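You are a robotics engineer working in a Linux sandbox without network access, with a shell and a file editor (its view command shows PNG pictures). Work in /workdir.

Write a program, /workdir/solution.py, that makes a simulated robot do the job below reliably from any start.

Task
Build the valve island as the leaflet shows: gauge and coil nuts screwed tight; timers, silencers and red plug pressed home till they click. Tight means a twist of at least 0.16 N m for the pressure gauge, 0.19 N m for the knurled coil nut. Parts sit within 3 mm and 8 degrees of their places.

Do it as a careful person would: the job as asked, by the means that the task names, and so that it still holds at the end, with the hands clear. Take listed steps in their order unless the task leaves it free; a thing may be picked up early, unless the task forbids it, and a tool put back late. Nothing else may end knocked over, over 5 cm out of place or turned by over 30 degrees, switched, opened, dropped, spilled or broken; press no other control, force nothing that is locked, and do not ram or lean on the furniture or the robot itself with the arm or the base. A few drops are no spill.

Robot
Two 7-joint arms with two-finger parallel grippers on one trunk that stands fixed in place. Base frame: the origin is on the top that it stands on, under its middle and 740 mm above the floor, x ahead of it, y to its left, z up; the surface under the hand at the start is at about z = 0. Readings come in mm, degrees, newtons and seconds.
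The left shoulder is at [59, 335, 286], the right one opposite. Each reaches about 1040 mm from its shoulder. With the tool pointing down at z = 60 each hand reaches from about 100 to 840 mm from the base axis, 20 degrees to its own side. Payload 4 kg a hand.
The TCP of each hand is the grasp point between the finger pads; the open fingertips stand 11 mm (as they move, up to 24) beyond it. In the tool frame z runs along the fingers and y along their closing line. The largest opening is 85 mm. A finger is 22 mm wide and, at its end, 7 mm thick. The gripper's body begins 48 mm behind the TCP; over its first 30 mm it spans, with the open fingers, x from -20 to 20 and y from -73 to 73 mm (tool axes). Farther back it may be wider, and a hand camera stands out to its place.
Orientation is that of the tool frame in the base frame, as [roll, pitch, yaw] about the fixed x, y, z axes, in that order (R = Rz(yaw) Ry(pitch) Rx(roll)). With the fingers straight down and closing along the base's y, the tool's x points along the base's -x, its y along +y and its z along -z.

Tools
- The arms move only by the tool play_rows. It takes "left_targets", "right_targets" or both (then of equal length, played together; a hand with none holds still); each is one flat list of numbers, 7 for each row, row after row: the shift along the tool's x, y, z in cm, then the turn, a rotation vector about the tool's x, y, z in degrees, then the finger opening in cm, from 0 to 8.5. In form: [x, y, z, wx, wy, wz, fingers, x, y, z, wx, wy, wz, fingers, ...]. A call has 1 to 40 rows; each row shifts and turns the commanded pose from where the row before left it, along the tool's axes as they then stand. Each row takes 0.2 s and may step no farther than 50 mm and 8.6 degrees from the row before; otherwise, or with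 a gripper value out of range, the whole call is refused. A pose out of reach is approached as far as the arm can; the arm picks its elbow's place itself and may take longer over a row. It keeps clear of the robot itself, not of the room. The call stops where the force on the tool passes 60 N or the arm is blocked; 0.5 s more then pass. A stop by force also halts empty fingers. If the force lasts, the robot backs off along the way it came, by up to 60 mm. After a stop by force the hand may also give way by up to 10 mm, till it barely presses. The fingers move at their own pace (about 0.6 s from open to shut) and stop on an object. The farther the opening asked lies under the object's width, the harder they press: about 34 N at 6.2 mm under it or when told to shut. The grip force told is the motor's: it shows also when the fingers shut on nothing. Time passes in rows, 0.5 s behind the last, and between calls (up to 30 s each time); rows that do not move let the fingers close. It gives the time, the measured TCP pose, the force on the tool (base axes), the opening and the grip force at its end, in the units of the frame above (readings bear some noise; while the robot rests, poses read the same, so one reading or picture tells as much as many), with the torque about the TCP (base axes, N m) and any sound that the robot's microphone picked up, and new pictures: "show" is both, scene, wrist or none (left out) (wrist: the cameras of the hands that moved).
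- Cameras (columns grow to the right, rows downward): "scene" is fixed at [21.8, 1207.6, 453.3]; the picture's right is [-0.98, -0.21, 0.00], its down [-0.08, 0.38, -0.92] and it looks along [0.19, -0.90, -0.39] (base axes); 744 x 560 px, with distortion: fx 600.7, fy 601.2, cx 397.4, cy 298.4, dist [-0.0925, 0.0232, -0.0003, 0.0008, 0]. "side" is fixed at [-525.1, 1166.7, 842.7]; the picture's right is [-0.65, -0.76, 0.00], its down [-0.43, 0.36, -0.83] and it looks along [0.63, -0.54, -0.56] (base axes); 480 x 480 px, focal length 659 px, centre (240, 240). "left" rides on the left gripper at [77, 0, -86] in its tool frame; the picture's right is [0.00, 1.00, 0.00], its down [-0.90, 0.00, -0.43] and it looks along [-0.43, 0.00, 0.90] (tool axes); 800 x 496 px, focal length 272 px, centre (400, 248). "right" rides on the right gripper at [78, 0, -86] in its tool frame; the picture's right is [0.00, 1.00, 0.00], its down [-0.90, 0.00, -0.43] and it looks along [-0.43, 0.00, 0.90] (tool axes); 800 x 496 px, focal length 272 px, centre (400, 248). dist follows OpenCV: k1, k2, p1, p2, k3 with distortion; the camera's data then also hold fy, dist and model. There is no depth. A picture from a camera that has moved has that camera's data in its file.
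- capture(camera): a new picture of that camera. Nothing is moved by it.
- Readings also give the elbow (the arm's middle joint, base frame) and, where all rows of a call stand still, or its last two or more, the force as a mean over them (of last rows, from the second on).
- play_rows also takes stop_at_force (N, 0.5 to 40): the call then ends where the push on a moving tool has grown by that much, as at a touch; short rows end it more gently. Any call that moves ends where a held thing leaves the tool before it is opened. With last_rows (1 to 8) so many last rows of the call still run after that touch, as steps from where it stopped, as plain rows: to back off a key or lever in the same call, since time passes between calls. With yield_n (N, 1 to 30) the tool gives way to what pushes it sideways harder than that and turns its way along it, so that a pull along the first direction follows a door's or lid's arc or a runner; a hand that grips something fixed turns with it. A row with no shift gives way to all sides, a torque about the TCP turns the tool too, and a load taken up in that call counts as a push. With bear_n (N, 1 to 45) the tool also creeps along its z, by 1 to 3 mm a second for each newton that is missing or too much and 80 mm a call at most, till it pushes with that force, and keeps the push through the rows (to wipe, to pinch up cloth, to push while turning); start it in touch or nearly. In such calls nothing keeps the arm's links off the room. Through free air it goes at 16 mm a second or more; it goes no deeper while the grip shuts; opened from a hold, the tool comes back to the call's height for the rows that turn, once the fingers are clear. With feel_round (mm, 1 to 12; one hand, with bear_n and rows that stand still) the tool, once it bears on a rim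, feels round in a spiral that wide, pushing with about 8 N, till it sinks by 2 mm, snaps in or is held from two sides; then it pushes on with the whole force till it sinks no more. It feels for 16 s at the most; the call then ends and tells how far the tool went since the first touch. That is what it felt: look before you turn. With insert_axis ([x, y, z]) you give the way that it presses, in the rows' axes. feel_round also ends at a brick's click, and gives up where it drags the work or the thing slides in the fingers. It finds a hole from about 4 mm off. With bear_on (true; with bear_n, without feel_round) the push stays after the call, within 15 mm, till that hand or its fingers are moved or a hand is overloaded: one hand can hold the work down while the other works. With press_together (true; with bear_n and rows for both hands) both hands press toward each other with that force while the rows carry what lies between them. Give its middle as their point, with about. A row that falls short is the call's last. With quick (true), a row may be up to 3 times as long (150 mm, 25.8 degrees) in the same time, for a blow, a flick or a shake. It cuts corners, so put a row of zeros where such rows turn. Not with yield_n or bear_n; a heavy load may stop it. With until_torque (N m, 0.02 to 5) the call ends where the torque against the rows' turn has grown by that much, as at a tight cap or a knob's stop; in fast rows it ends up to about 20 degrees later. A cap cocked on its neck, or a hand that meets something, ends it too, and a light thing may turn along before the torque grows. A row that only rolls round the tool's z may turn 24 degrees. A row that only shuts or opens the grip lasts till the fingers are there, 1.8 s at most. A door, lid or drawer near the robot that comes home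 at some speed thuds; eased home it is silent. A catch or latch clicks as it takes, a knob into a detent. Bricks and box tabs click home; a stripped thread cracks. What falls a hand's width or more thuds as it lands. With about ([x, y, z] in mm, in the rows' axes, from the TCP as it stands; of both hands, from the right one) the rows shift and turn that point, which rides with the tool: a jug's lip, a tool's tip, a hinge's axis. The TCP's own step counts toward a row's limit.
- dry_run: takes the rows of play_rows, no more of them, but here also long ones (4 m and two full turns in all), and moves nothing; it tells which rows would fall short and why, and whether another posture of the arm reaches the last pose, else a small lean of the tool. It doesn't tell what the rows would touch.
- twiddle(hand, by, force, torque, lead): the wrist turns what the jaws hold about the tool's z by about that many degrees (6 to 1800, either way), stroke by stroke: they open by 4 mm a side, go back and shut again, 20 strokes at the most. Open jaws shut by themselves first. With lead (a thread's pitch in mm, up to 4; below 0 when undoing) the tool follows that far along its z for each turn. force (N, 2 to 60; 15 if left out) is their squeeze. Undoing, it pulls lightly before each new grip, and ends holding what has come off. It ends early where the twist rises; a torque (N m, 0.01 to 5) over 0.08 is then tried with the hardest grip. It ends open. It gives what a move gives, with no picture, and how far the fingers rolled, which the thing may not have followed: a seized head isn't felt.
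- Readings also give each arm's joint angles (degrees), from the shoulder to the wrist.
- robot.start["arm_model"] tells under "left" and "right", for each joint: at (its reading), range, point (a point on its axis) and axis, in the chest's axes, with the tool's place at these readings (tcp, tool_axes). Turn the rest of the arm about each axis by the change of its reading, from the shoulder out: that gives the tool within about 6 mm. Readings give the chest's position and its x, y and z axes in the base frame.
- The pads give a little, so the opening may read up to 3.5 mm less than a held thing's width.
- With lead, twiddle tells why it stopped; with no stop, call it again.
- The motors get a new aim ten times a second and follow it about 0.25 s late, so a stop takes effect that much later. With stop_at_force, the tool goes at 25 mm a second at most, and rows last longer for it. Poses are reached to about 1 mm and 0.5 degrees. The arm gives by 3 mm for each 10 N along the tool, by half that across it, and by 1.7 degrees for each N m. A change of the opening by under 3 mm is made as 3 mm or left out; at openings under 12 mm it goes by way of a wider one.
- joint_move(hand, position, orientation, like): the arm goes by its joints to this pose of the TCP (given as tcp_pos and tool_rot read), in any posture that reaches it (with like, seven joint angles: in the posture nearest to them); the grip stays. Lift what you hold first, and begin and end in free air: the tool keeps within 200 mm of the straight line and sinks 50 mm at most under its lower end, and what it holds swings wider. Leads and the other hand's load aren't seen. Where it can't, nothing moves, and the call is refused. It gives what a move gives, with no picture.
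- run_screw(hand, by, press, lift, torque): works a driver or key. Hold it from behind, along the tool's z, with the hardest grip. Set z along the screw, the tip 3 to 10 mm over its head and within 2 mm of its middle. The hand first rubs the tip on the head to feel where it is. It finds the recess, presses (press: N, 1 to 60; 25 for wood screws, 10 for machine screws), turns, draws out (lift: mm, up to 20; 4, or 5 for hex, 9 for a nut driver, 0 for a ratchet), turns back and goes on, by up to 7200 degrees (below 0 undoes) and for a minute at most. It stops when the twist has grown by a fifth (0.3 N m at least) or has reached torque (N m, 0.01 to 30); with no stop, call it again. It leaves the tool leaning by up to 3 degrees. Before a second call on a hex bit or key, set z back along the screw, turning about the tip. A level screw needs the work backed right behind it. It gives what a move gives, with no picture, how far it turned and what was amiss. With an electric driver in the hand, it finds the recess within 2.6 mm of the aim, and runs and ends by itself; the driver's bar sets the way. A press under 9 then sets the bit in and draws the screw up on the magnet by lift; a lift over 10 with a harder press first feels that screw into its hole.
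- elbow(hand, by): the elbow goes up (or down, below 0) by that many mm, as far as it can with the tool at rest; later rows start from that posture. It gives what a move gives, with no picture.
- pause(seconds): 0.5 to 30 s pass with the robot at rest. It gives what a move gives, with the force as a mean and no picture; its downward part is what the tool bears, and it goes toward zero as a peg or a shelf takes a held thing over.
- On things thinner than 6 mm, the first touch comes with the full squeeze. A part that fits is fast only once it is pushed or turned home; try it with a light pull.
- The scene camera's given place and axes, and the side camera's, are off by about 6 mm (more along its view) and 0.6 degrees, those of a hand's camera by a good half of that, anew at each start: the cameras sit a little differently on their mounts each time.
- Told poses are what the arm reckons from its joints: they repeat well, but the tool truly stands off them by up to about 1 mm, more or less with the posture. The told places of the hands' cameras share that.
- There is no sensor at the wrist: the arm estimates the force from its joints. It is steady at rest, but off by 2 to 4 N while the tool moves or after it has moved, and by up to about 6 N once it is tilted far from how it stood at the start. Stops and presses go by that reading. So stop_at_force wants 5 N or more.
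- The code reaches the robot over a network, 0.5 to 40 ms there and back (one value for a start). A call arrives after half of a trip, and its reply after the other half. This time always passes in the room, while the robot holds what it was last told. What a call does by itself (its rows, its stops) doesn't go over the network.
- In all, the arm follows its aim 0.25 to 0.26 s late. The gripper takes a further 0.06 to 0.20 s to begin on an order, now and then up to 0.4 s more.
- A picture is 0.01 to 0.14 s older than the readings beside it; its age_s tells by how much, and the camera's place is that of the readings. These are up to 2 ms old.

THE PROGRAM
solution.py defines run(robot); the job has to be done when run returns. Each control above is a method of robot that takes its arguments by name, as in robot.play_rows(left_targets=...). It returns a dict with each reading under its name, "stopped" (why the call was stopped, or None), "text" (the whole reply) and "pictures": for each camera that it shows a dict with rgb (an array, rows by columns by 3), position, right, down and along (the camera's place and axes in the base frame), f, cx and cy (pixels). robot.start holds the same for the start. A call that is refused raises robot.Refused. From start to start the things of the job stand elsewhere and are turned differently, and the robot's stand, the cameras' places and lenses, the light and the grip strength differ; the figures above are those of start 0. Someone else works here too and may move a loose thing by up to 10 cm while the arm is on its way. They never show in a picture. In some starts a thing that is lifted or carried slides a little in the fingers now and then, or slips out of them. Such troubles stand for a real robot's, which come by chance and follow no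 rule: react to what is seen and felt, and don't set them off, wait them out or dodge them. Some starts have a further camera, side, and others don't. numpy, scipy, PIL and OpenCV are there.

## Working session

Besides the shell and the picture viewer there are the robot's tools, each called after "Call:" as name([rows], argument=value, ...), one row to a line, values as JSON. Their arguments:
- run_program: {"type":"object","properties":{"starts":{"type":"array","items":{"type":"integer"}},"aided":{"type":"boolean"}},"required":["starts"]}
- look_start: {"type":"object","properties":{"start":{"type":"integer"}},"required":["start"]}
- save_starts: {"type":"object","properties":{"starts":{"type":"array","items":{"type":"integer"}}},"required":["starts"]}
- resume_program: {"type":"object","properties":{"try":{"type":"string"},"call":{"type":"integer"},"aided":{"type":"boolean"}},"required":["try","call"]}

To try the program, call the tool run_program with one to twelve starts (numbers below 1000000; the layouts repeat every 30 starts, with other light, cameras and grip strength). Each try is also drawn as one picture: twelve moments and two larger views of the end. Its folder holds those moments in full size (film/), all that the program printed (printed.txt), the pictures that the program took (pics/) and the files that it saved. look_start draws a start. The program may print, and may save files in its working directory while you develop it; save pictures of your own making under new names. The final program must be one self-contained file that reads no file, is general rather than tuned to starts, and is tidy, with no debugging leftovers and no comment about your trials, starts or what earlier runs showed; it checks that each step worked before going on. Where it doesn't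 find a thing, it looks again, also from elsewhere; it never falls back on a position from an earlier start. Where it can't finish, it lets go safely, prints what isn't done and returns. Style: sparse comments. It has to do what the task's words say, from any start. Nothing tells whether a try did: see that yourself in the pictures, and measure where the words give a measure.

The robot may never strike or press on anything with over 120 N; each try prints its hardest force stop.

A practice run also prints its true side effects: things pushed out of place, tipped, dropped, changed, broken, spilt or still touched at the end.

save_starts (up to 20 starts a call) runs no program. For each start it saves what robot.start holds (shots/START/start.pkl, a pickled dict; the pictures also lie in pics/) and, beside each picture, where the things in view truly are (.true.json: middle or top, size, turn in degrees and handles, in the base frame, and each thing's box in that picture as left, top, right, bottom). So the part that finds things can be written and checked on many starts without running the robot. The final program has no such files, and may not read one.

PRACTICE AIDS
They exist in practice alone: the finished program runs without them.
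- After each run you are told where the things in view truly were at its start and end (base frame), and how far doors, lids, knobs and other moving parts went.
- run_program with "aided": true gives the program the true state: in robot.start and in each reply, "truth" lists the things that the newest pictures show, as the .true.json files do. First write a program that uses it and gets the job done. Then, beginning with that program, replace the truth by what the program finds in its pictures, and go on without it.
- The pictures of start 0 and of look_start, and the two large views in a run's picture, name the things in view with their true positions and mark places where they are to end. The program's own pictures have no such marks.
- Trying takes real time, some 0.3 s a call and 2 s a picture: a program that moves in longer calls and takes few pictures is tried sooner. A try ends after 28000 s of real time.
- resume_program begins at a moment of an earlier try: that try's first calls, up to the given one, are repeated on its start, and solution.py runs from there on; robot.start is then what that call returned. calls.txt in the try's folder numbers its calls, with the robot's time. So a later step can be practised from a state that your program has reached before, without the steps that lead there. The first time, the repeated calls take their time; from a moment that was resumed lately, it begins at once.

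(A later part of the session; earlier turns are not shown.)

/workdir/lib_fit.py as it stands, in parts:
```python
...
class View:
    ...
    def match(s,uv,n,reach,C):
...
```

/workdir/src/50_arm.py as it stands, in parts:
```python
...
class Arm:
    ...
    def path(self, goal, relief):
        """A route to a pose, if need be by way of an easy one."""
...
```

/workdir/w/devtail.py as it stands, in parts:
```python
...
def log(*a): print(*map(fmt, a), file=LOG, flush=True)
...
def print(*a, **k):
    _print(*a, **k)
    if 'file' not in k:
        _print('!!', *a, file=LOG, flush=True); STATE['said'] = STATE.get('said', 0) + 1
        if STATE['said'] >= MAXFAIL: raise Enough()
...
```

```bash
cd /workdir; cat > w/lg.sh <<'E'
#!/bin/bash
# lg.sh run [from] [to] [v]: condensed log
f=/workdir/runs/$1/log.txt
awk -v a="checkpoint ${2:-0} " -v b="checkpoint ${3:-99999} " 'BEGIN{on=(a=="checkpoint 0 ")} index($0,a){on=1} on{print} index($0,b){exit}' $f | grep -v '^     ' | if [ -n "$4" ]; then cat; else grep -v '^   \. ' | grep -v '^view'; fi | cut -c1-${W:-200}
E
chmod +x w/lg.sh; w/lg.sh 014_start24 | grep -v '^found' | grep -E -v '^(pick|put|stroke|confirm|local)' | cut -c1-150
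```

```text
manifold 3 0.67
manifold 5 0.10
calibrated <[260.1, 565.1, -0.2] z[-0.0, -0.0, 1.0] x[1.0, -0.01, 0.0]> -0.56 [0.91,-0.09,-5.4] [0.02,0.03,0.36] 0.67 [160.43,156.77,152.36]
== checkpoint 19 fitted 0 cpu 19
   truth in hand [0.42,0.13,1.1] 90.00 1
in hand [-0.3,0.22,0.4] [-0.22,0.51,0.06] 0.55 [0.48,-0.04,8.86] [0.05,10.83,-0.02] 0.31
enter [0.12,-0.59,-4.87]
let go at 1.82 False
height pressure gauge [0.17,0.63,-1.51] 0.89 0.71
== checkpoint 63 fitted 1 cpu 20
== checkpoint 63 fitted 1 cpu 20
   truth in hand [1.37,0.13,0.63] -90.00 1
in hand [-0.77,0.19,0.43] [0.04,-0.24,0.25] 0.43 [-2.99,0.19,2.01] [0.02,2.28,0.25] 0.24
enter [-0.17,-0.39,-10.24]
enter [0.6,0.28,-45.69]
let go at -0.39 False
height coil [1.1,0.05,-0.09] 0.72 0.57
== checkpoint 80 fitted 2 cpu 21
   truth in hand [0.0,0.16,0.13] -91.00 1
in hand [0.04,0.09,0.09] [0.09,-0.11,-0.0] 0.47 [0.58,0.22,-2.82] [-0.03,9.53,0.1] 0.27
enter [-0.01,0.34,-9.65]
enter [-0.15,-0.45,-45.69]
let go at -0.39 False
height coil [-0.88,-0.22,-0.21] 0.83 0.57
== checkpoint 97 fitted 3 cpu 22
   truth in hand [-0.2,-0.61,0.78] -90.00 0
in hand [0.17,0.16,-0.7] [-0.25,0.32,0.18] 0.45 [0.98,0.21,-5.11] [-0.0,29.21,0.17] 0.38
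enter [0.44,0.46,-45.28]
let go at 0.02 False
height coil [-0.57,0.21,-0.45] 0.49 0.51
== checkpoint 113 fitted 4 cpu 22
== checkpoint 113 fitted 4 cpu 22
   truth in hand [0.49,0.49,1.57] 136.00 0
in hand [0.24,0.16,-0.26] [0.09,-0.38,-0.02] 0.58 [-0.82,0.11,0.88] [0.07,-3.53,-0.02] 0.58
enter [-0.34,0.06,-2.06]
let go at 6.73 False
height coil nut [-0.19,-0.25,-0.04] 0.03 0.47
== checkpoint 173 fitted 5 cpu 23
!! Trying again: the coil nut isn't between the fingers.
== checkpoint 186 fitted 5 cpu 25
   truth in hand [-0.41,0.19,-0.02] -164.00 0
in hand [0.34,0.21,-0.16] [0.09,0.2,-0.02] 0.57 [1.09,0.24,-1.08] [0.08,0.76,-0.02] 0.58
enter [0.3,0.9,-1.66]
let go at 7.08 False
height coil nut [-0.13,-0.0,-0.8] 0.14 0.46
== checkpoint 246 fitted 6 cpu 26
   truth in hand [0.52,-0.33,2.74] 137.00 4
in hand [-0.25,0.0,-0.33] [-0.1,-0.13,0.03] 0.57 [-2.29,0.05,0.75] [0.03,-6.68,-0.0] 0.56
== checkpoint 263 fitted 6 cpu 29
   truth in hand [0.32,-0.18,0.98] -103.00 1
in hand [0.34,0.15,-0.07] [-0.01,0.58,0.0] 0.58 [0.46,0.17,-0.16] [-0.01,0.81,0.0] 0.58
enter [-0.03,0.54,0.34]
enter [-0.56,0.47,-1.58]
let go at 6.99 False
height coil nut [-0.14,-0.18,-0.67] 0.07 0.39
== checkpoint 321 fitted 7 cpu 30
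== checkpoint 321 fitted 7 cpu 30
   truth in hand [0.12,-0.22,0.54] -90.00 1
in hand [0.51,0.27,-0.25] [0.17,0.39,0.09] 0.57 [0.64,0.28,-0.42] [0.16,0.39,0.1] 0.57
enter [0.31,0.38,-0.69]
let go at -0.69 True
height timer [0.65,0.29,0.86] 0.44 0.70
== checkpoint 339 fitted 8 cpu 30
   truth in hand [0.85,-0.41,-0.06] -90.00 0
in hand [-0.28,0.12,0.08] [0.01,-0.11,0.04] 0.53 [-0.47,0.12,0.38] [-0.01,-0.01,0.05] 0.53
enter [0.0,0.52,-1.09]
let go at 0.51 True
height timer [0.02,0.71,0.97] 0.55 0.70
== checkpoint 357 fitted 9 cpu 31
   truth in hand [-0.4,-0.28,0.48] 89.00 0
in hand [0.05,0.21,-0.16] [-0.16,0.51,0.19] 0.53 [-6.41,0.09,6.0] [-0.06,-1.79,0.12] 0.45
enter [0.4,0.46,0.77]
let go at -0.25 True
height timer [-0.04,0.63,0.04] 0.87 0.69
== checkpoint 375 fitted 10 cpu 31
== checkpoint 375 fitted 10 cpu 31
   truth in hand [-0.09,-0.8,0.85] -168.00 90
in hand [-0.75,0.05,1.63] [-0.0,3.51,0.09] 0.51 [-2.41,0.05,3.34] [0.01,2.88,0.12] 0.52
== checkpoint 390 fitted 10 cpu 32
   truth in hand [-0.22,-0.42,-3.24] 98.00 0
in hand [-0.08,0.05,0.23] [0.05,0.78,0.04] 0.48 [-2.2,0.21,4.63] [0.12,1.23,0.12] 0.55
enter [-0.42,0.07,-4.89]
let go at 4.70 True
height silencer [-0.09,0.93,2.08] 0.15 0.68
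height silencer [0.37,0.05,1.7] 0.10 0.60
== checkpoint 415 fitted 11 cpu 32
   truth in hand [0.14,-0.85,-0.97] -164.00 91
in hand [0.28,0.35,-0.6] [0.06,2.73,0.2] 0.48 [-2.13,0.16,3.44] [0.03,1.72,0.11] 0.49
== checkpoint 430 fitted 11 cpu 33
   truth in hand [0.51,-0.9,-1.27] 8.00 1
in hand [0.14,0.27,0.23] [-0.05,-0.09,0.09] 0.34 [-6.89,0.28,11.62] [-0.03,-17.22,0.03] 0.39
enter [0.13,-0.0,-4.91]
let go at 3.23 True
height silencer [0.23,0.16,2.7] 0.52 0.53
height silencer [0.17,0.38,0.56] 0.29 0.58
== checkpoint 455 fitted 12 cpu 34
== checkpoint 455 fitted 12 cpu 34
   truth in hand [-0.03,-0.29,1.31] 2.00 90
in hand [-0.61,0.24,-0.32] [0.02,1.08,0.03] 0.40 [-3.42,0.23,3.97] [0.04,0.63,0.07] 0.44
== checkpoint 470 fitted 12 cpu 35
   truth in hand [-0.5,-0.09,1.03] -147.00 0
in hand [-0.03,0.16,0.07] [-0.03,0.08,0.03] 0.56 [-2.68,0.14,3.46] [-0.04,-2.81,0.03] 0.64
enter [0.03,-0.43,-5.16]
let go at 3.95 False
height red plug [-0.03,-0.25,3.4] 0.28 0.53
height red plug [0.05,-0.04,3.32] 0.14 0.44
height red plug [0.1,-0.04,3.36] 0.13 0.43
!! Trying again: the red plug isn't home.
== checkpoint 530 fitted 12 cpu 42
!! Trying again: no red plug is to be seen.
```

```bash
cd /workdir && grep -h -o 'fel[te].*' runs/014_start2*/log.txt | head -5; grep -h '^   \. ' runs/014_start2*/log.txt | grep -v 'stopped in' | grep '\] [a-zA-Z]*[a-z][a-z][a-z]' | sed 's/ q \[[^]]*\]//' | cut -c1-330 | head -40; grep -h '^view' runs/014_start22/log.txt | sed 's/<.*> //' | head -12 | tr '\n' ' '
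```

```text
   . 317 t694 r n14 [269.6,158.8,81.7] e [-0.0,0.0,9.1] 0.4 F [-3.9,-5.6,17.9] Tz -0.01 w 27.40 heard: snap
   . 335 t717 r n14 [269.4,271.1,82.3] e [-2.0,0.5,8.3] 0.1 F [-2.2,-4.3,14.0] Tz -0.03 w 27.40 heard: snap
   . 353 t744 r n13 [263.6,214.6,81.6] e [1.0,0.2,9.9] 0.7 F [0.3,-6.8,15.7] Tz -0.04 w 27.00 heard: snap
   . 380 t787 l n15 [211.7,121.0,60.4] e [1.1,0.8,6.0] 1.3 F [-0.1,0.4,22.1] Tz 0.16 w 15.60 heard: snap
   . 424 t858 r n16 [199.3,278.3,67.6] e [0.1,0.4,9.0] 1.2 F [-2.0,-6.3,15.1] Tz -0.12 w 15.60 heard: snap
   . 77 t178 l n3 [296.0,620.8,63.8] e [1.0,0.5,-35.4] 0.7 F [-3.9,0.8,6.4] Tz -0.02 w 30.00 the left tool went since the first touch: [0.2, -0.3, 0.0]
   . 277 t547 l n3 [300.1,516.4,104.1] e [-0.6,0.7,-2.1] 2.0 F [6.0,-1.2,9.4] Tz -0.08 w 24.70 the left tool went since the first touch: [-0.7, 0.7, -0.2]
   . 335 t665 l n13 [270.0,620.8,81.8] e [-1.0,-0.4,7.6] 0.7 F [-2.0,-6.6,21.5] Tz -0.07 w 26.90 heard: snap
   . 353 t685 l n13 [270.0,509.4,83.0] e [0.1,0.3,8.9] 0.1 F [-2.2,-2.9,21.3] Tz 0.05 w 27.10 heard: snap
   . 371 t708 l n14 [276.6,565.2,81.0] e [0.3,0.0,8.2] 0.2 F [1.8,-2.2,19.3] Tz -0.10 w 27.10 heard: snap
view 1 [0.02,-0.02,-0.02] [-0.4,0.46,0.36] view 2 [0.02,-0.04,0.04] [-0.68,-0.17,0.26] view 3 [0.01,0.02,0.02] [-1.28,-1.03,-0.42] view 4 [-0.02,-0.05,-0.06] [-1.26,-0.48,0.02] view 5 [-0.04,-0.1,0.02] [-1.54,0.44,0.13] view 6 [-0.02,-0.0,-0.02] [-1.26,0.97,-0.04] view 7 [0.05,-0.01,-0.04] [-0.32,0.92,0.17] view 8 [0.05,-0.03,-0.04] [-1.21,-0.82,-0.7] view 9 [0.04,0.01,-0.0] [-0.73,0.27,0.28] view 10 [0.06,0.0,-0.04] [-0.02,0.03,0.0] view 11 [-0.01,-0.02,-0.05] [-0.27,-0.25,-0.18] view 12 [0.05,-0.04,-0.01] [-0.04,0.42,0.16] 
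```

```bash
cd /workdir && python - <<'E'
import os,re,glob
for r in ('014_start24','014_start22'):
    L=open(f'runs/{r}/log.txt').read().split('\n'); t=0;c=0; prev=None; t0=None
    for l in L:
        m=re.match(r'   \. (\d+) t(\d+)',l)
        if m: c,t=int(m[1]),int(m[2])
        m=re.match(r'== checkpoint (\d+) fitted (\d+)',l)
        if m:
            mt=os.path.getmtime(f'runs/{r}/state{m[1]}.pkl')
            if t0 is None: t0=os.path.getmtime(f'runs/{r}/view001.pkl'); print(r,t0%10000); prev=(0,0,t0)
            if c!=prev[0]: print(' fitted',m[2],'calls',c-prev[0],'sim',t-prev[1],'real %.0f'%(mt-prev[2]))
            prev=(c,t,mt)
E
nproc; uptime
```

```text
014_start24 2737.8363647460938
 fitted 0 calls 18 sim 35 real 59
 fitted 1 calls 44 sim 110 real 199
 fitted 2 calls 17 sim 36 real 104
 fitted 3 calls 17 sim 26 real 77
 fitted 4 calls 16 sim 19 real 56
 fitted 5 calls 60 sim 121 real 324
 fitted 5 calls 13 sim 19 real 39
 fitted 6 calls 60 sim 122 real 283
 fitted 6 calls 18 sim 26 real 50
 fitted 7 calls 57 sim 128 real 276
 fitted 8 calls 18 sim 26 real 56
 fitted 9 calls 18 sim 20 real 47
 fitted 10 calls 18 sim 23 real 52
 fitted 10 calls 16 sim 19 real 32
 fitted 11 calls 24 sim 34 real 59
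 fitted 11 calls 16 sim 21 real 34
 fitted 12 calls 24 sim 35 real 62
 fitted 12 calls 16 sim 23 real 37
 fitted 12 calls 59 sim 95 real 171
014_start22 2734.3160123825073
 fitted 0 calls 18 sim 32 real 59
 fitted 1 calls 40 sim 106 real 192
 fitted 2 calls 17 sim 30 real 81
 fitted 3 calls 17 sim 24 real 66
 fitted 4 calls 16 sim 21 real 60
 fitted 5 calls 60 sim 133 real 345
 fitted 6 calls 70 sim 172 real 399
 fitted 7 calls 64 sim 157 real 346
 fitted 8 calls 18 sim 22 real 52
 fitted 9 calls 18 sim 23 real 49
 fitted 10 calls 18 sim 27 real 53
 fitted 11 calls 34 sim 54 real 88
 fitted 11 calls 18 sim 23 real 40
 fitted 12 calls 26 sim 52 real 84
 fitted 12 calls 16 sim 22 real 36
 fitted 12 calls 24 sim 34 real 63
2
 10:34:08 up  3:09,  0 users,  load average: 0.06, 0.06, 0.03
```

```bash
cd /workdir && W=215 w/lg.sh 014_start24 113 186 v | cut -c1-190
```

```text
== checkpoint 113 fitted 4 cpu 22
== checkpoint 113 fitted 4 cpu 22
pick left coil nut [132.65,546.01,6.22] cost 23.29 <[139.4, 547.9, 28.6] z[-0.25, -0.07, -0.97] x[0.93, 0.25, -0.26]> [57.0,33.0,137.0,26.0,23.0,17.0] 25 10
   . 114 t229 l n8 [139.7,547.7,83.7] e [0.3,-0.2,0.1] 0.2 F [2.0,0.1,-0.3] Tz -0.12 w 35.50 q [-40,24,22,135,4,33,43]
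view 22 <[139.7, 547.7, 83.7] z[-0.25, -0.07, -0.97] x[0.93, 0.25, -0.26]> [-0.01,-0.05,-0.04] [-0.91,-0.06,0.02]
confirm coil nut [0.07,-1.45,0.03] 0.11 0.44
   . 116 t230 l n1 [140.1,546.4,70.6] e [0.6,0.0,-0.1] 0.3 F [-1.3,-1.2,0.1] Tz -0.13 w 35.50 q [-40,26,22,136,3,30,43]
   . 117 t231 l n6 [139.8,546.7,42.8] e [0.9,0.4,0.1] 0.3 F [0.7,-0.6,0.4] Tz -0.08 w 35.50 q [-42,31,20,137,1,24,44]
   . 118 t232 l n2 [139.4,545.8,33.6] e [0.8,-0.2,0.0] 0.3 F [0.9,0.5,2.1] Tz -0.02 w 35.50 q [-42,33,19,138,1,22,44]
   . 119 t233 l n1 [140.0,546.5,29.3] e [1.4,-0.1,0.7] 0.3 F [0.9,0.0,1.5] Tz 0.01 w 35.50 q [-43,34,19,138,1,21,44]
   . 120 t234 l n1 [140.0,546.5,29.3] e [1.4,-0.1,0.7] 0.3 F [0.8,0.0,1.6] Tz 0.01 w 24.70 q [-43,34,19,138,1,21,44]
put True <[302.6, 620.7, 67.9] z[-0.0, -0.0, 1.0] x[1.0, -0.01, 0.0]> cost 20.46 <[308.0, 626.0, 97.9] z[-0.18, -0.18, -0.97] x[0.69, 0.68, -0.26]> [49.0,36.0,100.0,1.0,58.0,4.0]
   . 121 t237 l n10 [308.9,625.7,119.5] e [0.9,-0.3,0.3] 0.4 F [1.4,-1.1,-0.9] Tz -0.03 w 24.70 q [-33,35,24,100,-12,63,18]
view 23 <[308.9, 625.7, 119.5] z[-0.18, -0.18, -0.97] x[0.69, 0.67, -0.25]> [-0.02,-0.01,0.0] [-0.94,-0.37,0.21]
   truth in hand [0.49,0.49,1.57] 136.00 0
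in hand [0.24,0.16,-0.26] [0.09,-0.38,-0.02] 0.58 [-0.82,0.11,0.88] [0.07,-3.53,-0.02] 0.58
local base [0.08,0.31,-0.33] 0.59
   . 123 t237 l n1 [308.7,625.6,120.0] e [0.7,-0.4,0.8] 0.2 F [1.1,-1.5,-0.1] Tz -0.05 w 24.70 q [-33,35,24,100,-13,62,18]
   . 124 t238 l n3 [307.2,626.2,112.0] e [0.4,-0.2,-0.0] 0.1 F [-0.2,-1.0,0.4] Tz -0.07 w 24.70 q [-33,36,24,100,-13,61,18]
   . 125 t239 l n1 [308.4,626.4,109.9] e [1.2,0.2,0.6] 0.1 F [-0.2,0.3,0.6] Tz -0.02 w 24.70 q [-33,36,24,100,-13,61,18]
   . 126 t241 l n6 [307.3,626.1,104.7] e [0.8,0.3,2.4] 0.1 F [-0.7,1.0,2.0] Tz 0.08 w 24.70 q [-34,37,24,101,-13,60,18] stopped in row): the force on the tool changed by as much
enter [-0.34,0.06,-2.06]
   . 127 t246 l n21 [298.4,614.7,104.2] e [-1.2,-0.1,0.0] 0.1 F [-2.3,3.7,-2.2] Tz 0.01 w 24.70 q [-62,22,-18,131,35,17,134]
let go at 6.73 False
   . 128 t248 l n1 [298.4,614.6,104.1] e [-1.2,-0.2,-0.1] 0.3 F [0.7,1.1,0.3] Tz -0.04 w 33.60 q [-62,22,-18,131,35,17,134]
   . 129 t256 l n40 [295.8,617.7,133.5] e [0.7,0.1,0.2] 0.2 F [0.0,-0.9,0.2] Tz -0.07 w 33.60 q [-30,19,36,128,-42,34,-73]
   . 130 t257 l n3 [296.7,619.4,133.7] e [0.9,0.2,0.7] 0.2 F [-1.1,0.0,-0.2] Tz 0.05 w 33.60 q [-27,20,41,128,-46,36,-91]
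   . 131 t260 l n8 [297.1,619.6,98.6] e [1.3,0.4,0.6] 0.2 F [1.5,0.2,2.0] Tz -0.04 w 33.60 q [-33,25,35,130,-56,31,-81]
   . 132 t260 l n1 [297.3,619.6,98.9] e [1.5,0.4,0.9] 0.2 F [1.5,0.2,1.9] Tz -0.04 w 33.60 q [-33,25,35,130,-56,31,-81]
   . 133 t261 l n1 [295.9,618.7,97.2] e [1.6,-0.0,0.2] 0.2 F [0.8,0.1,1.8] Tz -0.04 w 33.60 q [-33,25,35,130,-57,31,-80]
   . 134 t262 l n1 [295.7,619.1,98.6] e [1.4,0.4,1.6] 0.2 F [0.3,0.7,1.7] Tz -0.03 w 24.50 q [-33,25,35,130,-56,31,-81]
   . 135 t266 l n13 [300.2,614.5,97.4] e [-0.2,1.9,1.4] 0.5 F [-1.8,4.0,-0.2] Tz 0.10 w 24.50 q [-73,28,-39,130,64,29,88]
stroke 300.00 False 1718.63 [-0.12, 0.28, 0.1] [-73.3, 27.7, -39.1, 130.1, 63.5, 29.2, 87.6]
   . 136 t267 l n1 [300.3,614.6,97.5] e [-0.1,2.0,1.5] 0.4 F [2.0,0.6,-0.9] Tz 0.03 w 35.30 q [-73,28,-39,130,63,29,88]
   . 137 t271 l n16 [297.5,619.5,100.2] e [1.7,0.3,2.2] 0.3 F [-1.1,0.8,0.1] Tz -0.05 w 35.30 q [-32,25,36,130,-56,32,-81]
   . 138 t272 l n1 [295.7,619.0,97.5] e [1.6,0.2,1.8] 0.2 F [-0.4,0.8,-0.4] Tz -0.06 w 35.30 q [-32,25,36,130,-57,31,-80]
   . 139 t272 l n1 [295.7,619.2,97.5] e [1.6,0.4,1.8] 0.1 F [-0.9,0.8,0.0] Tz -0.08 w 24.00 q [-32,25,36,130,-57,31,-80]
   . 140 t276 l n13 [300.3,614.6,96.3] e [0.1,2.1,1.6] 0.3 F [-2.8,1.6,0.0] Tz 0.02 w 24.00 q [-72,27,-37,130,62,28,89]
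stroke 300.00 False 1418.63 [0.21, 0.26, 0.02] [-71.8, 27.4, -37.1, 130.0, 62.3, 28.3, 89.3]
   . 141 t278 l n1 [301.8,612.9,96.3] e [1.6,0.4,1.6] 0.3 F [1.8,-0.3,0.7] Tz 0.08 w 35.30 q [-71,27,-37,130,62,28,89]
   . 142 t282 l n16 [297.1,619.4,98.8] e [1.3,0.2,0.8] 0.6 F [0.9,0.6,1.7] Tz -0.03 w 35.30 q [-32,25,36,130,-57,31,-80]
   . 143 t282 l n1 [296.0,619.1,99.1] e [1.5,0.2,2.0] 0.3 F [1.7,0.6,1.6] Tz 0.00 w 35.30 q [-32,25,36,130,-57,31,-80]
   . 144 t283 l n1 [296.1,619.2,99.1] e [1.6,0.3,2.0] 0.3 F [1.9,0.9,1.7] Tz -0.01 w 24.00 q [-32,25,36,130,-57,31,-80]
   . 145 t287 l n13 [300.6,615.0,97.9] e [0.2,2.1,1.8] 0.6 F [-2.0,2.4,0.5] Tz 0.20 w 24.00 q [-72,27,-37,130,62,28,89]
stroke 300.00 False 1118.63 [0.22, 0.41, 0.2] [-71.8, 27.1, -37.1, 130.1, 62.3, 28.2, 88.6]
   . 146 t288 l n1 [300.7,615.1,97.9] e [0.3,2.2,1.8] 0.6 F [1.5,0.0,-0.8] Tz 0.18 w 35.30 q [-72,27,-37,130,62,28,89]
   . 147 t292 l n16 [296.7,619.6,98.9] e [0.9,0.4,0.9] 0.5 F [-0.1,-0.4,-0.7] Tz 0.08 w 35.30 q [-32,25,37,130,-57,32,-80]
   . 148 t293 l n1 [296.4,618.7,97.9] e [1.5,-0.0,0.9] 0.2 F [0.1,0.3,-0.7] Tz 0.08 w 35.30 q [-32,25,36,130,-57,32,-80]
   . 149 t294 l n1 [296.4,619.3,98.1] e [1.5,0.6,1.1] 0.2 F [-0.1,1.3,-0.4] Tz 0.06 w 24.50 q [-32,25,36,130,-57,32,-80]
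   . 150 t298 l n13 [300.5,615.3,97.1] e [-0.2,2.2,1.1] 0.5 F [-2.8,0.7,-1.6] Tz -0.08 w 24.00 q [-72,27,-37,130,62,28,89]
stroke 300.00 False 818.63 [0.25, 0.29, -0.08] [-71.8, 27.3, -37.1, 130.0, 62.4, 28.3, 89.2]
   . 151 t299 l n1 [302.6,613.4,97.6] e [1.9,0.3,1.6] 0.2 F [0.6,-0.1,-1.0] Tz -0.06 w 35.30 q [-72,27,-37,130,62,29,90]
   . 152 t303 l n16 [297.5,619.1,99.7] e [1.7,-0.1,1.7] 0.5 F [0.1,0.8,0.3] Tz 0.18 w 35.30 q [-32,25,36,130,-57,32,-80]
   . 153 t304 l n1 [295.6,618.9,97.9] e [1.5,-0.3,1.7] 0.3 F [0.0,0.0,0.2] Tz 0.24 w 35.30 q [-32,25,36,130,-58,32,-79]
   . 154 t305 l n1 [295.5,619.1,97.9] e [1.4,-0.1,1.7] 0.2 F [0.2,0.5,0.6] Tz 0.25 w 24.00 q [-32,25,36,130,-58,32,-79]
   . 155 t308 l n13 [300.4,614.2,96.7] e [0.5,1.5,1.5] 0.6 F [-1.9,3.4,0.2] Tz 0.12 w 24.00 q [-72,27,-37,130,63,28,88]
stroke 300.00 False 518.63 [0.12, 0.21, 0.12] [-71.6, 27.2, -36.9, 130.4, 63.1, 27.9, 88.1]
   . 156 t310 l n1 [300.4,614.3,96.7] e [0.5,1.6,1.5] 0.6 F [1.5,0.1,-0.2] Tz 0.03 w 35.30 q [-72,27,-37,130,63,28,88]
   . 157 t314 l n16 [297.6,619.0,99.1] e [1.8,-0.2,1.1] 0.4 F [0.1,0.5,0.3] Tz 0.06 w 35.30 q [-32,25,36,130,-57,31,-80]
   . 158 t315 l n1 [295.5,619.0,97.9] e [1.5,-0.3,1.1] 0.3 F [1.1,0.9,1.3] Tz 0.06 w 35.30 q [-33,25,36,130,-58,31,-79]
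   . 159 t316 l n1 [295.5,619.0,97.9] e [1.5,-0.3,1.1] 0.3 F [1.1,0.9,1.4] Tz 0.08 w 24.00 q [-33,25,36,130,-58,31,-79]
   . 160 t324 l n40 [300.6,614.3,96.6] e [0.8,1.6,0.8] 0.4 F [-2.0,0.2,1.8] Tz 0.07 w 24.00 q [-55,23,-15,130,46,20,104]
stroke 300.00 False 218.63 [0.09, 0.29, 0.07] [-55.3, 23.2, -15.3, 130.4, 46.4, 20.0, 104.3]
   . 161 t326 l n1 [300.6,614.3,96.6] e [0.8,1.6,0.8] 0.3 F [1.3,-0.2,-0.7] Tz 0.03 w 35.30 q [-55,23,-15,130,46,20,104]
   . 162 t330 l n16 [298.0,619.5,97.3] e [2.2,0.3,-0.7] 0.4 F [-0.5,0.5,-0.4] Tz -0.07 w 35.30 q [-19,31,55,130,-66,41,-71]
   . 163 t330 l n1 [295.3,619.6,98.2] e [1.7,0.8,-0.4] 0.3 F [-0.3,0.4,-0.6] Tz -0.03 w 35.30 q [-20,31,55,130,-66,41,-71]
   . 164 t331 l n1 [295.5,619.2,98.2] e [1.9,0.4,-0.4] 0.3 F [0.7,-0.9,-0.6] Tz 0.03 w 24.00 q [-20,31,55,130,-66,41,-71]
   . 165 t338 l n40 [309.2,617.1,97.6] e [9.2,5.0,-0.0] 76.7 F [0.1,-1.0,0.3] Tz -0.14 w 24.50 q [-28,31,14,112,11,44,61] stopped in rowd): the torque grew by the amount asked; th
stroke 225.00 True -6.37 [0.03, 0.25, -0.14] [-27.8, 31.3, 13.9, 112.1, 10.6, 43.7, 60.9]
   . 166 t339 l n1 [309.2,617.2,97.6] e [0.0,0.1,0.0] 0.0 F [-0.4,0.3,0.6] Tz -0.04 w 35.30 q [-28,31,14,112,11,44,61]
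   . 167 t342 l n12 [295.1,619.9,97.4] e [-0.7,0.7,-0.6] 0.7 F [0.5,-0.2,0.2] Tz 0.10 w 35.30 q [-14,36,66,131,-70,49,-67]
   . 168 t343 l n1 [296.2,618.9,98.3] e [-0.3,0.5,-0.2] 0.4 F [-1.1,0.3,0.5] Tz 0.04 w 35.30 q [-13,36,66,131,-70,49,-67]
   . 169 t344 l n1 [296.1,619.2,98.2] e [-0.4,0.8,-0.3] 0.4 F [-1.1,1.0,1.7] Tz -0.15 w 24.70 q [-13,36,66,131,-70,49,-67]
   . 170 t345 l n40 [295.8,620.8,98.1] e [-6.0,6.4,0.6] 74.5 F [1.8,0.7,1.2] Tz -0.12 w 24.50 q [-19,36,62,128,-65,52,-55] stopped in row): the torque grew by the amount asked; the
stroke 15.00 True -21.37 [0.1, 0.16, -0.12] [-18.7, 35.8, 61.9, 127.5, -65.2, 52.0, -55.0]
   . 171 t346 l n1 [295.8,620.7,98.1] e [0.0,-0.1,0.0] 0.6 F [0.7,-0.8,0.5] Tz 0.00 w 35.30 q [-18,36,62,128,-65,52,-55]
   . 172 t347 l n2 [295.3,620.2,153.8] e [-0.5,-0.6,0.7] 0.6 F [0.1,-1.3,0.7] Tz -0.06 w 35.30 q [-12,28,70,124,-54,56,-67]
view 24 <[295.3, 620.2, 153.8] z[0.27, 0.0, -0.96] x[-0.96, -0.01, -0.27]> [0.03,-0.03,0.03] [-0.07,0.08,0.02]
local base [-0.59,0.15,-0.37] 0.62
height coil nut [-0.19,-0.25,-0.04] 0.03 0.47
== checkpoint 173 fitted 5 cpu 23
pick left coil nut [167.84,391.14,6.5] cost 29.74 <[179.4, 394.3, 29.1] z[-0.48, -0.13, -0.87] x[0.84, 0.22, -0.5]> [21.0,39.0,137.0,5.0,34.0,1.0] 25 10
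   . 174 t353 l n24 [180.3,392.9,84.0] e [0.9,-1.4,-0.1] 0.8 F [-0.3,0.1,0.6] Tz -0.12 w 35.30 q [1,31,30,136,-11,47,23]
view 25 <[180.3, 392.9, 84.0] z[-0.49, -0.14, -0.86] x[0.83, 0.23, -0.51]> [-0.04,-0.05,-0.01] [-1.0,-0.28,0.03]
confirm coil nut [2.11,-0.85,0.05] 0.22 0.47
   . 176 t353 l n1 [182.9,392.5,71.9] e [1.5,-1.0,0.8] 0.5 F [0.6,0.4,-1.1] Tz -0.13 w 35.30 q [0,33,28,136,-12,44,24]
   . 177 t355 l n6 [181.9,393.0,43.0] e [1.9,-1.4,0.6] 0.5 F [0.9,1.8,1.0] Tz 0.04 w 35.30 q [-3,38,25,137,-16,38,27]
   . 178 t356 l n2 [181.4,393.6,34.5] e [1.9,-1.3,1.0] 0.5 F [-0.3,-0.5,1.2] Tz -0.07 w 35.30 q [-4,40,24,137,-17,37,28]
   . 179 t357 l n2 [181.8,393.1,28.6] e [2.3,-1.6,0.4] 0.5 F [1.0,-0.5,0.8] Tz -0.14 w 35.30 q [-4,41,24,137,-17,36,28]
   . 180 t358 l n1 [181.7,393.0,28.6] e [2.2,-1.7,0.4] 0.5 F [0.9,-0.5,0.8] Tz -0.14 w 0.00 q [-4,41,24,137,-17,36,28]
   . 181 t359 l n1 [181.7,393.0,28.6] e [2.2,-1.7,0.4] 0.5 F [0.9,-0.4,0.8] Tz -0.13 w 34.80 q [-4,41,24,137,-17,36,28]
!! Trying again: the coil nut isn't between the fingers.
   . 182 t360 l n2 [181.3,393.5,83.5] e [1.8,-1.2,0.3] 0.6 F [0.2,-1.5,-1.0] Tz -0.20 w 34.80 q [0,31,29,136,-11,46,23]
   . 183 t362 l n3 [241.3,366.3,139.2] e [2.4,-0.8,1.1] 0.7 F [1.1,0.0,-1.2] Tz -0.14 w 34.80 q [11,12,34,135,-12,50,1]
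view 26 <[241.3, 366.3, 139.2] z[-0.22, -0.13, -0.97] x[0.83, 0.49, -0.26]> [0.01,-0.03,-0.02] [-0.8,-0.37,-0.24]
   . 185 t366 l n16 [171.8,466.2,114.9] e [0.7,-2.3,0.6] 0.6 F [2.7,-2.9,0.0] Tz -0.12 w 34.80 q [-53,18,16,136,-17,47,172]
view 27 <[171.8, 466.2, 114.9] z[0.0, -0.35, -0.94] x[0.01, -0.94, 0.35]> [-0.05,0.03,-0.02] [-0.16,-0.01,-0.04]
found coil nut [207.13,429.62,4.92] <[207.6, 429.4, -2.1] z[-0.07, 0.03, 1.0] x[1.0, -0.0, 0.07]> 0.50
== checkpoint 186 fitted 5 cpu 25
```

```bash
cd /workdir && cat > w/sh.py <<'E'
import sys,re
run,a,b=sys.argv[1],int(sys.argv[2]),int(sys.argv[3]); c=0
for l in open(f'/workdir/runs/{run}/log.txt'):
    m=re.match(r'   \. (\d+)',l)
    if m: c=int(m[1])
    if a<=c<=b and not l.startswith('     ') and not l.startswith(('local','view')):
        l=l.rstrip()
        if 'q' not in sys.argv: l=re.sub(r' q \[[^]]*\]','',l)
        l=l.replace('stopped in row): the force on the tool changed by as much','FSTOP').replace('stopped in rowd): the force on the tool changed by as muc','FSTOP').replace('   . ','.').replace(', ',',')
        print(l[:230])
E
python w/sh.py 014_start24 395 415; python w/sh.py 014_start24 476 505
```

```text
.395 t736 l n2 [432.5,572.6,32.3] e [0.4,0.6,0.1] 0.3 F [2.1,-1.2,0.5] Tz -0.24 w 24.70
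.396 t736 l n1 [432.3,572.3,28.2] e [0.7,0.5,0.4] 0.3 F [0.1,-1.0,0.2] Tz -0.03 w 24.70
.397 t737 l n1 [432.4,572.3,28.1] e [0.8,0.5,0.3] 0.3 F [-0.2,-1.0,0.6] Tz 0.00 w 15.10
put True <[217.8,638.5,19.2] z[-0.0,-0.0,1.0] x[1.0,-0.01,0.0]> cost 9.24 <[203.6,652.9,64.8] z[0.5,-0.5,-0.71] x[0.49,-0.51,0.71]> [91.0,50.0,100.0,-31.0,69.0,159.0]
.398 t743 l n26 [204.2,652.9,91.1] e [0.6,-0.0,0.3] 0.4 F [1.3,-0.3,1.2] Tz -0.05 w 15.10
   truth in hand [-0.22,-0.42,-3.24] 98.00 0
in hand [-0.08,0.05,0.23] [0.05,0.78,0.04] 0.48 [-2.2,0.21,4.63] [0.12,1.23,0.12] 0.55
.400 t744 l n1 [204.2,652.4,91.8] e [0.6,-0.5,1.0] 0.4 F [1.9,-0.5,0.8] Tz -0.11 w 15.10
.401 t745 l n3 [203.9,651.9,85.4] e [0.8,-0.4,1.2] 0.5 F [-1.5,0.5,-0.2] Tz 0.06 w 15.10
.402 t746 l n2 [203.7,652.3,81.9] e [0.5,0.1,1.3] 0.5 F [-0.3,0.1,0.8] Tz -0.12 w 15.10
.403 t748 l n7 [203.6,651.9,74.4] e [0.1,0.1,1.4] 0.5 F [1.3,0.1,-0.1] Tz -0.16 w 15.10
enter [-0.42,0.07,-4.89]
.404 t752 l n15 [203.0,652.2,69.9] e [-0.5,0.4,14.4] 0.5 F [0.6,-0.8,2.7] Tz -0.02 w 15.10 heard: snap FSTOP
.405 t752 l n1 [203.1,652.2,70.0] e [0.1,0.0,0.1] 0.4 F [0.7,-1.1,4.3] Tz -0.06 w 15.10
let go at 4.70 True
.406 t753 l n1 [203.1,652.2,69.0] e [0.1,0.0,-0.9] 0.4 F [1.1,-1.7,1.5] Tz 0.02 w 25.20
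.407 t754 l n2 [203.9,651.8,124.2] e [0.9,-0.4,-0.7] 0.6 F [0.7,-0.2,-0.5] Tz -0.07 w 25.20
height silencer [-0.09,0.93,2.08] 0.15 0.68
.409 t756 l n8 [218.8,637.7,120.5] e [1.2,0.1,-0.4] 0.6 F [0.1,-1.5,-1.0] Tz -0.05 w 0.00
.410 t758 l n4 [217.1,637.3,105.8] e [0.7,-0.2,-0.5] 0.5 F [-0.8,-0.2,1.4] Tz -0.07 w 0.00
.411 t758 l n2 [218.1,637.9,99.5] e [1.2,0.0,-0.9] 0.6 F [-1.3,-0.4,-0.9] Tz -0.04 w 0.00
.412 t762 l n15 [218.1,637.4,95.1] e [1.2,-0.5,12.5] 0.5 F [-3.0,-5.7,31.0] Tz 0.02 w 0.00
.413 t763 l n1 [218.2,637.5,95.2] e [0.1,0.1,-8.0] 0.2 F [-0.6,-2.1,12.0] Tz 0.02 w 0.00
.414 t764 l n2 [217.9,637.4,145.2] e [-0.3,-0.1,-5.0] 0.2 F [0.8,-0.3,-1.5] Tz -0.10 w 0.00
height silencer [0.37,0.05,1.7] 0.10 0.60
== checkpoint 415 fitted 11 cpu 32
pick left silencer [125.57,642.19,8.51] cost 56.24 <[122.5,636.9,30.1] z[-0.13,-0.23,-0.97] x[0.49,0.83,-0.26]> [75.0,38.0,117.0,6.0,39.0,10.0] 15.60 10
.476 t851 l n2 [413.1,467.0,27.3] e [-0.5,-0.0,-1.5] 0.3 F [1.6,-0.8,1.7] Tz -0.16 w 22.30
.477 t852 l n1 [413.1,466.9,27.3] e [-0.5,-0.1,-1.5] 0.3 F [1.8,-0.5,1.4] Tz -0.17 w 13.70
put True <[217.4,595.5,19.1] z[-0.0,-0.0,1.0] x[1.0,-0.01,0.0]> cost 18.30 <[196.4,595.7,53.6] z[0.71,-0.01,-0.71] x[-0.71,0.01,-0.71]> [107.0,44.0,138.0,-75.0,44.0,4.0]
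.478 t861 l n39 [195.6,595.2,78.7] e [-0.8,-0.5,-0.9] 0.3 F [1.1,-0.2,1.0] Tz -0.01 w 13.70
   truth in hand [-0.5,-0.09,1.03] -147.00 0
in hand [-0.03,0.16,0.07] [-0.03,0.08,0.03] 0.56 [-2.68,0.14,3.46] [-0.04,-2.81,0.03] 0.64
.480 t862 l n1 [195.6,595.4,79.0] e [-0.8,-0.3,-0.6] 0.5 F [1.0,0.3,1.5] Tz -0.08 w 13.70
.481 t863 l n3 [197.0,595.6,73.1] e [-0.9,-0.4,-0.7] 0.5 F [1.3,-0.4,2.0] Tz -0.01 w 13.70
.482 t864 l n2 [197.1,596.7,70.1] e [-0.8,0.6,-0.2] 0.5 F [0.9,-0.7,1.4] Tz 0.07 w 13.70
.483 t866 l n7 [197.1,595.3,62.0] e [-0.8,0.2,-0.4] 0.5 F [0.4,0.0,1.3] Tz 0.03 w 13.70
enter [0.03,-0.43,-5.16]
.484 t868 l n9 [197.1,595.3,56.9] e [-0.8,0.2,5.2] 0.3 F [-2.4,-1.1,15.2] Tz 0.00 w 13.70
.485 t869 l n1 [197.2,595.3,57.0] e [0.1,0.0,-3.3] 0.3 F [-1.2,-0.6,7.4] Tz 0.01 w 13.70
let go at 3.95 False
.486 t870 l n1 [197.1,595.3,57.0] e [0.0,0.0,-3.3] 0.2 F [-0.5,-0.5,1.4] Tz 0.05 w 22.30
.487 t871 l n2 [197.1,594.9,109.9] e [0.0,-0.4,-5.4] 0.4 F [0.5,0.2,-0.3] Tz -0.02 w 22.30
height red plug [-0.03,-0.25,3.4] 0.28 0.53
.489 t877 l n26 [218.5,596.0,103.0] e [0.6,0.2,-0.6] 0.4 F [0.7,-1.3,-1.2] Tz 0.06 w 0.00
.490 t878 l n4 [217.8,595.7,89.3] e [0.4,0.1,0.0] 0.4 F [-2.0,-0.3,-0.4] Tz 0.01 w 0.00
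.491 t879 l n2 [217.9,595.6,82.8] e [0.4,-0.1,0.2] 0.4 F [-2.2,-1.6,-2.0] Tz 0.00 w 0.00
.492 t883 l n17 [217.8,596.1,77.0] e [0.3,0.4,13.6] 0.4 F [1.2,0.6,2.1] Tz -0.08 w 0.00 heard: snap FSTOP
.493 t884 l n1 [217.8,596.0,77.1] e [0.0,-0.1,0.1] 0.0 F [1.2,0.7,1.5] Tz -0.08 w 0.00
.494 t885 l n2 [217.3,595.7,131.6] e [-0.5,-0.4,-0.4] 0.1 F [-0.5,0.0,-1.6] Tz -0.03 w 0.00
height red plug [0.05,-0.04,3.32] 0.14 0.44
.496 t886 l n1 [217.9,595.4,102.6] e [-0.0,-0.4,-0.9] 0.3 F [1.9,-1.1,1.5] Tz -0.02 w 0.00
.497 t887 l n4 [218.1,595.9,88.6] e [0.1,-0.3,-0.9] 0.3 F [-1.2,-0.6,2.2] Tz -0.05 w 0.00
.498 t888 l n2 [217.6,595.8,83.0] e [-0.2,-0.3,-0.4] 0.3 F [0.0,-0.3,1.6] Tz -0.04 w 0.00
.499 t892 l n16 [217.8,596.2,76.8] e [0.0,0.1,12.5] 0.3 F [-1.8,-5.9,34.3] Tz -0.12 w 0.00
.500 t892 l n1 [217.7,596.2,77.0] e [-0.1,0.0,-8.9] 0.1 F [2.5,-2.5,11.5] Tz -0.10 w 0.00
.501 t893 l n2 [217.3,595.4,127.4] e [-0.4,-0.8,-4.6] 0.4 F [1.2,1.5,-1.0] Tz -0.06 w 0.00
height red plug [0.1,-0.04,3.36] 0.13 0.43
.503 t894 l n1 [218.3,596.0,104.3] e [0.4,0.2,0.7] 0.3 F [0.5,0.3,-0.4] Tz 0.02 w 0.00
.504 t896 l n4 [218.1,596.1,88.4] e [0.5,0.5,0.5] 0.2 F [-0.5,0.2,0.9] Tz 0.00 w 0.00
.505 t897 l n2 [218.2,595.6,82.2] e [0.8,0.3,0.1] 0.3 F [0.5,0.4,-1.0] Tz -0.03 w 0.00
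```

```bash
cd /workdir && python w/sh.py 014_start22 434 475 | head -70
```

```text
.434 t876 r n2 [215.8,288.3,142.8] e [0.1,-0.5,-6.7] 0.1 F [0.0,0.1,-0.5] Tz -0.18 w 0.00
height silencer [-0.22,-0.34,0.04] 0.34 0.43
== checkpoint 435 fitted 12 cpu 29
== checkpoint 435 fitted 12 cpu 29
pick right red plug [268.91,435.6,6.6] cost 108.03 <[269.1,434.6,28.6] z[0.13,0.43,-0.89] x[0.26,0.85,0.45]> [75.0,65.0,55.0,-2.0,33.0,4.0] 33 5
.436 t882 r n25 [269.7,434.4,82.5] e [0.6,-0.2,-1.1] 0.2 F [0.0,0.1,0.2] Tz -0.05 w 38.00
confirm red plug [-0.08,0.29,-0.01] 0.18 0.64
.438 t883 r n1 [269.3,434.2,69.9] e [0.3,-0.7,-0.7] 0.2 F [0.4,-0.1,1.3] Tz -0.05 w 38.00
.439 t885 r n6 [269.4,434.8,41.5] e [0.7,-0.8,-1.8] 0.3 F [-0.6,-0.8,1.3] Tz -0.01 w 38.00
.440 t886 r n2 [268.3,435.2,34.5] e [0.0,-0.6,-1.0] 0.3 F [-0.4,-0.9,0.4] Tz -0.08 w 38.00
.441 t887 r n2 [269.3,434.6,28.0] e [0.3,-0.9,-1.6] 0.2 F [-0.3,-0.3,0.8] Tz -0.08 w 38.00
.442 t888 r n1 [269.2,434.6,27.9] e [0.2,-0.9,-1.7] 0.2 F [-0.3,-0.4,0.8] Tz -0.09 w 33.10
put False <[434.3,265.6,6.6] z[-0.0,-1.0,0.0] x[0.0,0.0,1.0]> cost 71.12 <[433.3,248.9,27.9] z[0.44,0.12,-0.89] x[0.86,0.23,0.45]> [66.0,58.0,74.0,-36.0,37.0,79.0]
.443 t891 r n13 [433.5,248.5,72.6] e [0.2,-0.4,-0.3] 0.2 F [0.3,0.4,1.3] Tz -0.27 w 33.10
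   truth in hand [0.47,0.69,-0.3] 140.00 90
in hand [0.2,-0.16,0.14] [-0.05,-0.17,-0.04] 0.59 [-0.04,-0.12,0.46] [0.06,-5.66,-0.05] 0.59
.445 t892 r n1 [433.4,248.2,72.2] e [0.1,-0.7,-0.7] 0.2 F [0.6,0.3,1.3] Tz -0.26 w 33.10
.446 t894 r n1 [433.0,248.4,52.7] e [-0.0,-1.0,-1.0] 0.3 F [-0.3,-0.5,0.6] Tz -0.21 w 33.10
.447 t895 r n4 [433.2,249.1,34.8] e [0.1,-0.6,-0.1] 0.3 F [-1.2,0.2,-0.2] Tz -0.37 w 33.10
.448 t896 r n6 [433.9,248.7,28.2] e [0.9,-0.6,1.6] 0.1 F [0.0,-0.3,2.9] Tz -0.18 w 33.10
.449 t897 r n1 [433.1,247.7,25.8] e [0.1,-1.6,-0.8] 0.1 F [-0.3,-1.8,0.0] Tz -0.09 w 42.20
.450 t898 r n2 [432.7,248.6,81.6] e [-0.3,-0.7,-0.0] 0.1 F [-0.6,-0.4,1.4] Tz -0.44 w 42.20
== checkpoint 450 fitted 12 cpu 31
pick right red plug [435.15,249.76,6.61] cost 30.57 <[435.1,230.8,27.7] z[0.0,0.71,-0.71] x[-0.0,-0.71,-0.71]> [42.0,56.0,94.0,97.0,32.0,45.0] 13 10
.451 t903 r n21 [435.3,230.3,82.2] e [0.2,-0.5,-0.5] 0.4 F [-1.8,0.8,1.4] Tz -0.32 w 22.80
confirm red plug [-2.52,-0.33,-0.11] 1.00 0.49
.453 t904 r n1 [432.8,230.0,69.7] e [0.6,-0.5,0.1] 0.3 F [-0.5,-0.2,1.3] Tz -0.11 w 22.80
.454 t906 r n6 [432.1,229.8,41.4] e [0.4,-1.3,-0.2] 0.4 F [-0.5,-0.5,2.1] Tz -0.04 w 22.80
.455 t906 r n2 [431.7,231.2,32.5] e [-0.1,-0.6,-0.3] 0.4 F [-1.0,-0.4,2.2] Tz -0.08 w 22.80
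.456 t907 r n1 [433.2,230.7,28.0] e [0.9,-0.5,0.1] 0.3 F [-1.2,-0.3,2.0] Tz -0.09 w 22.80
.457 t908 r n1 [432.8,230.6,27.7] e [0.5,-0.6,-0.2] 0.3 F [-1.4,-0.3,1.5] Tz -0.10 w 14.10
put True <[216.3,244.7,19.3] z[0.0,0.0,1.0] x[1.0,0.0,-0.0]> cost 24.32 <[195.9,239.2,54.1] z[0.68,0.18,-0.71] x[0.68,0.18,0.71]> [98.0,54.0,92.0,-65.0,51.0,134.0]
.458 t914 r n28 [195.8,238.8,79.6] e [-0.1,-0.4,-0.5] 0.3 F [-0.9,-0.6,0.9] Tz -0.21 w 14.10
   truth in hand [-0.21,0.69,-0.7] -165.00 3
in hand [-0.47,-0.04,-0.18] [0.03,0.3,0.03] 0.31 [2.03,0.14,11.08] [0.06,15.27,0.05] 0.59
put True <[216.3,244.7,19.3] z[0.0,0.0,1.0] x[1.0,0.0,-0.0]> cost 12.86 <[198.4,240.1,67.0] z[0.48,0.13,-0.87] x[0.84,0.23,0.5]> [91.0,49.0,88.0,-43.0,45.0,108.0]
.460 t916 r n7 [198.6,239.3,93.2] e [0.2,-0.8,0.2] 0.3 F [-1.1,-0.9,0.4] Tz -0.02 w 14.10
   truth in hand [-3.55,0.29,7.66] -165.00 16
in hand [0.38,-0.02,0.14] [0.01,0.27,0.01] 0.61 [0.37,-0.08,0.92] [0.02,1.07,0.03] 0.61
.462 t917 r n1 [198.7,239.1,92.8] e [0.3,-1.0,-0.2] 0.4 F [-1.1,-1.0,0.4] Tz 0.00 w 14.10
.463 t918 r n3 [198.3,240.2,86.6] e [0.5,-0.8,-0.4] 0.4 F [-1.6,-1.1,0.2] Tz 0.07 w 14.10
.464 t919 r n2 [197.8,240.7,82.7] e [0.3,-0.2,-1.0] 0.4 F [-0.9,-0.9,0.7] Tz 0.01 w 14.10
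.465 t921 r n6 [198.2,239.7,76.0] e [0.4,-0.5,-0.9] 0.4 F [-0.6,0.1,0.1] Tz -0.10 w 14.10
enter [0.13,-0.32,-4.82]
.466 t923 r n10 [201.3,241.7,73.8] e [3.5,1.5,8.0] 1.1 F [0.7,-1.4,13.3] Tz -0.19 w 14.10
.467 t924 r n1 [201.4,241.7,73.8] e [0.1,0.0,-2.8] 0.1 F [1.0,0.0,8.9] Tz -0.18 w 14.10
let go at 7.22 False
.468 t926 r n1 [201.4,241.6,73.7] e [0.1,-0.1,-2.9] 0.1 F [-0.8,-0.2,0.2] Tz -0.20 w 22.80
.469 t926 r n2 [199.6,240.6,122.7] e [-1.7,-1.1,-8.9] 1.3 F [-0.3,0.1,-0.4] Tz -0.19 w 22.80
height red plug [0.17,0.02,-0.18] 0.17 0.00
!! Trying again: the red plug isn't home.
.471 t928 r n2 [199.4,240.3,178.1] e [-0.2,-0.3,0.4] 0.1 F [-0.1,-0.5,0.1] Tz -0.37 w 22.80
.472 t929 r n3 [146.7,207.0,120.8] e [-0.3,-0.3,0.4] 0.7 F [0.7,-0.3,1.2] Tz -0.22 w 22.80
.474 t932 r n9 [214.2,212.0,140.3] e [0.3,0.3,0.2] 0.3 F [0.0,-0.4,0.4] Tz -0.30 w 22.80
found red plug [238.02,225.64,38.53] <[229.5,212.3,38.5] z[0.54,0.84,-0.0] x[0.0,0.0,1.0]> 0.57
== checkpoint 475 fitted 12 cpu 32
pick right red plug [238.02,225.64,38.53] cost 1025.63 <[250.4,245.0,51.1] z[-0.52,-0.81,-0.26] x[0.14,0.22,-0.97]> [67.0,100.0,0.0,21.0,154.0,21.0] 13 10
!! Trying again: there is no way to take the red plug where it lies.
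== checkpoint 475 fitted 12 cpu 35
pick right red plug [238.02,225.64,38.53] cost 1025.63 <[250.4,245.0,51.1] z[-0.52,-0.81,-0.26] x[0.14,0.22,-0.97]> [67.0,100.0,0.0,21.0,154.0,21.0] 13 10
!! Trying again: there is no way to take the red plug where it lies.
```

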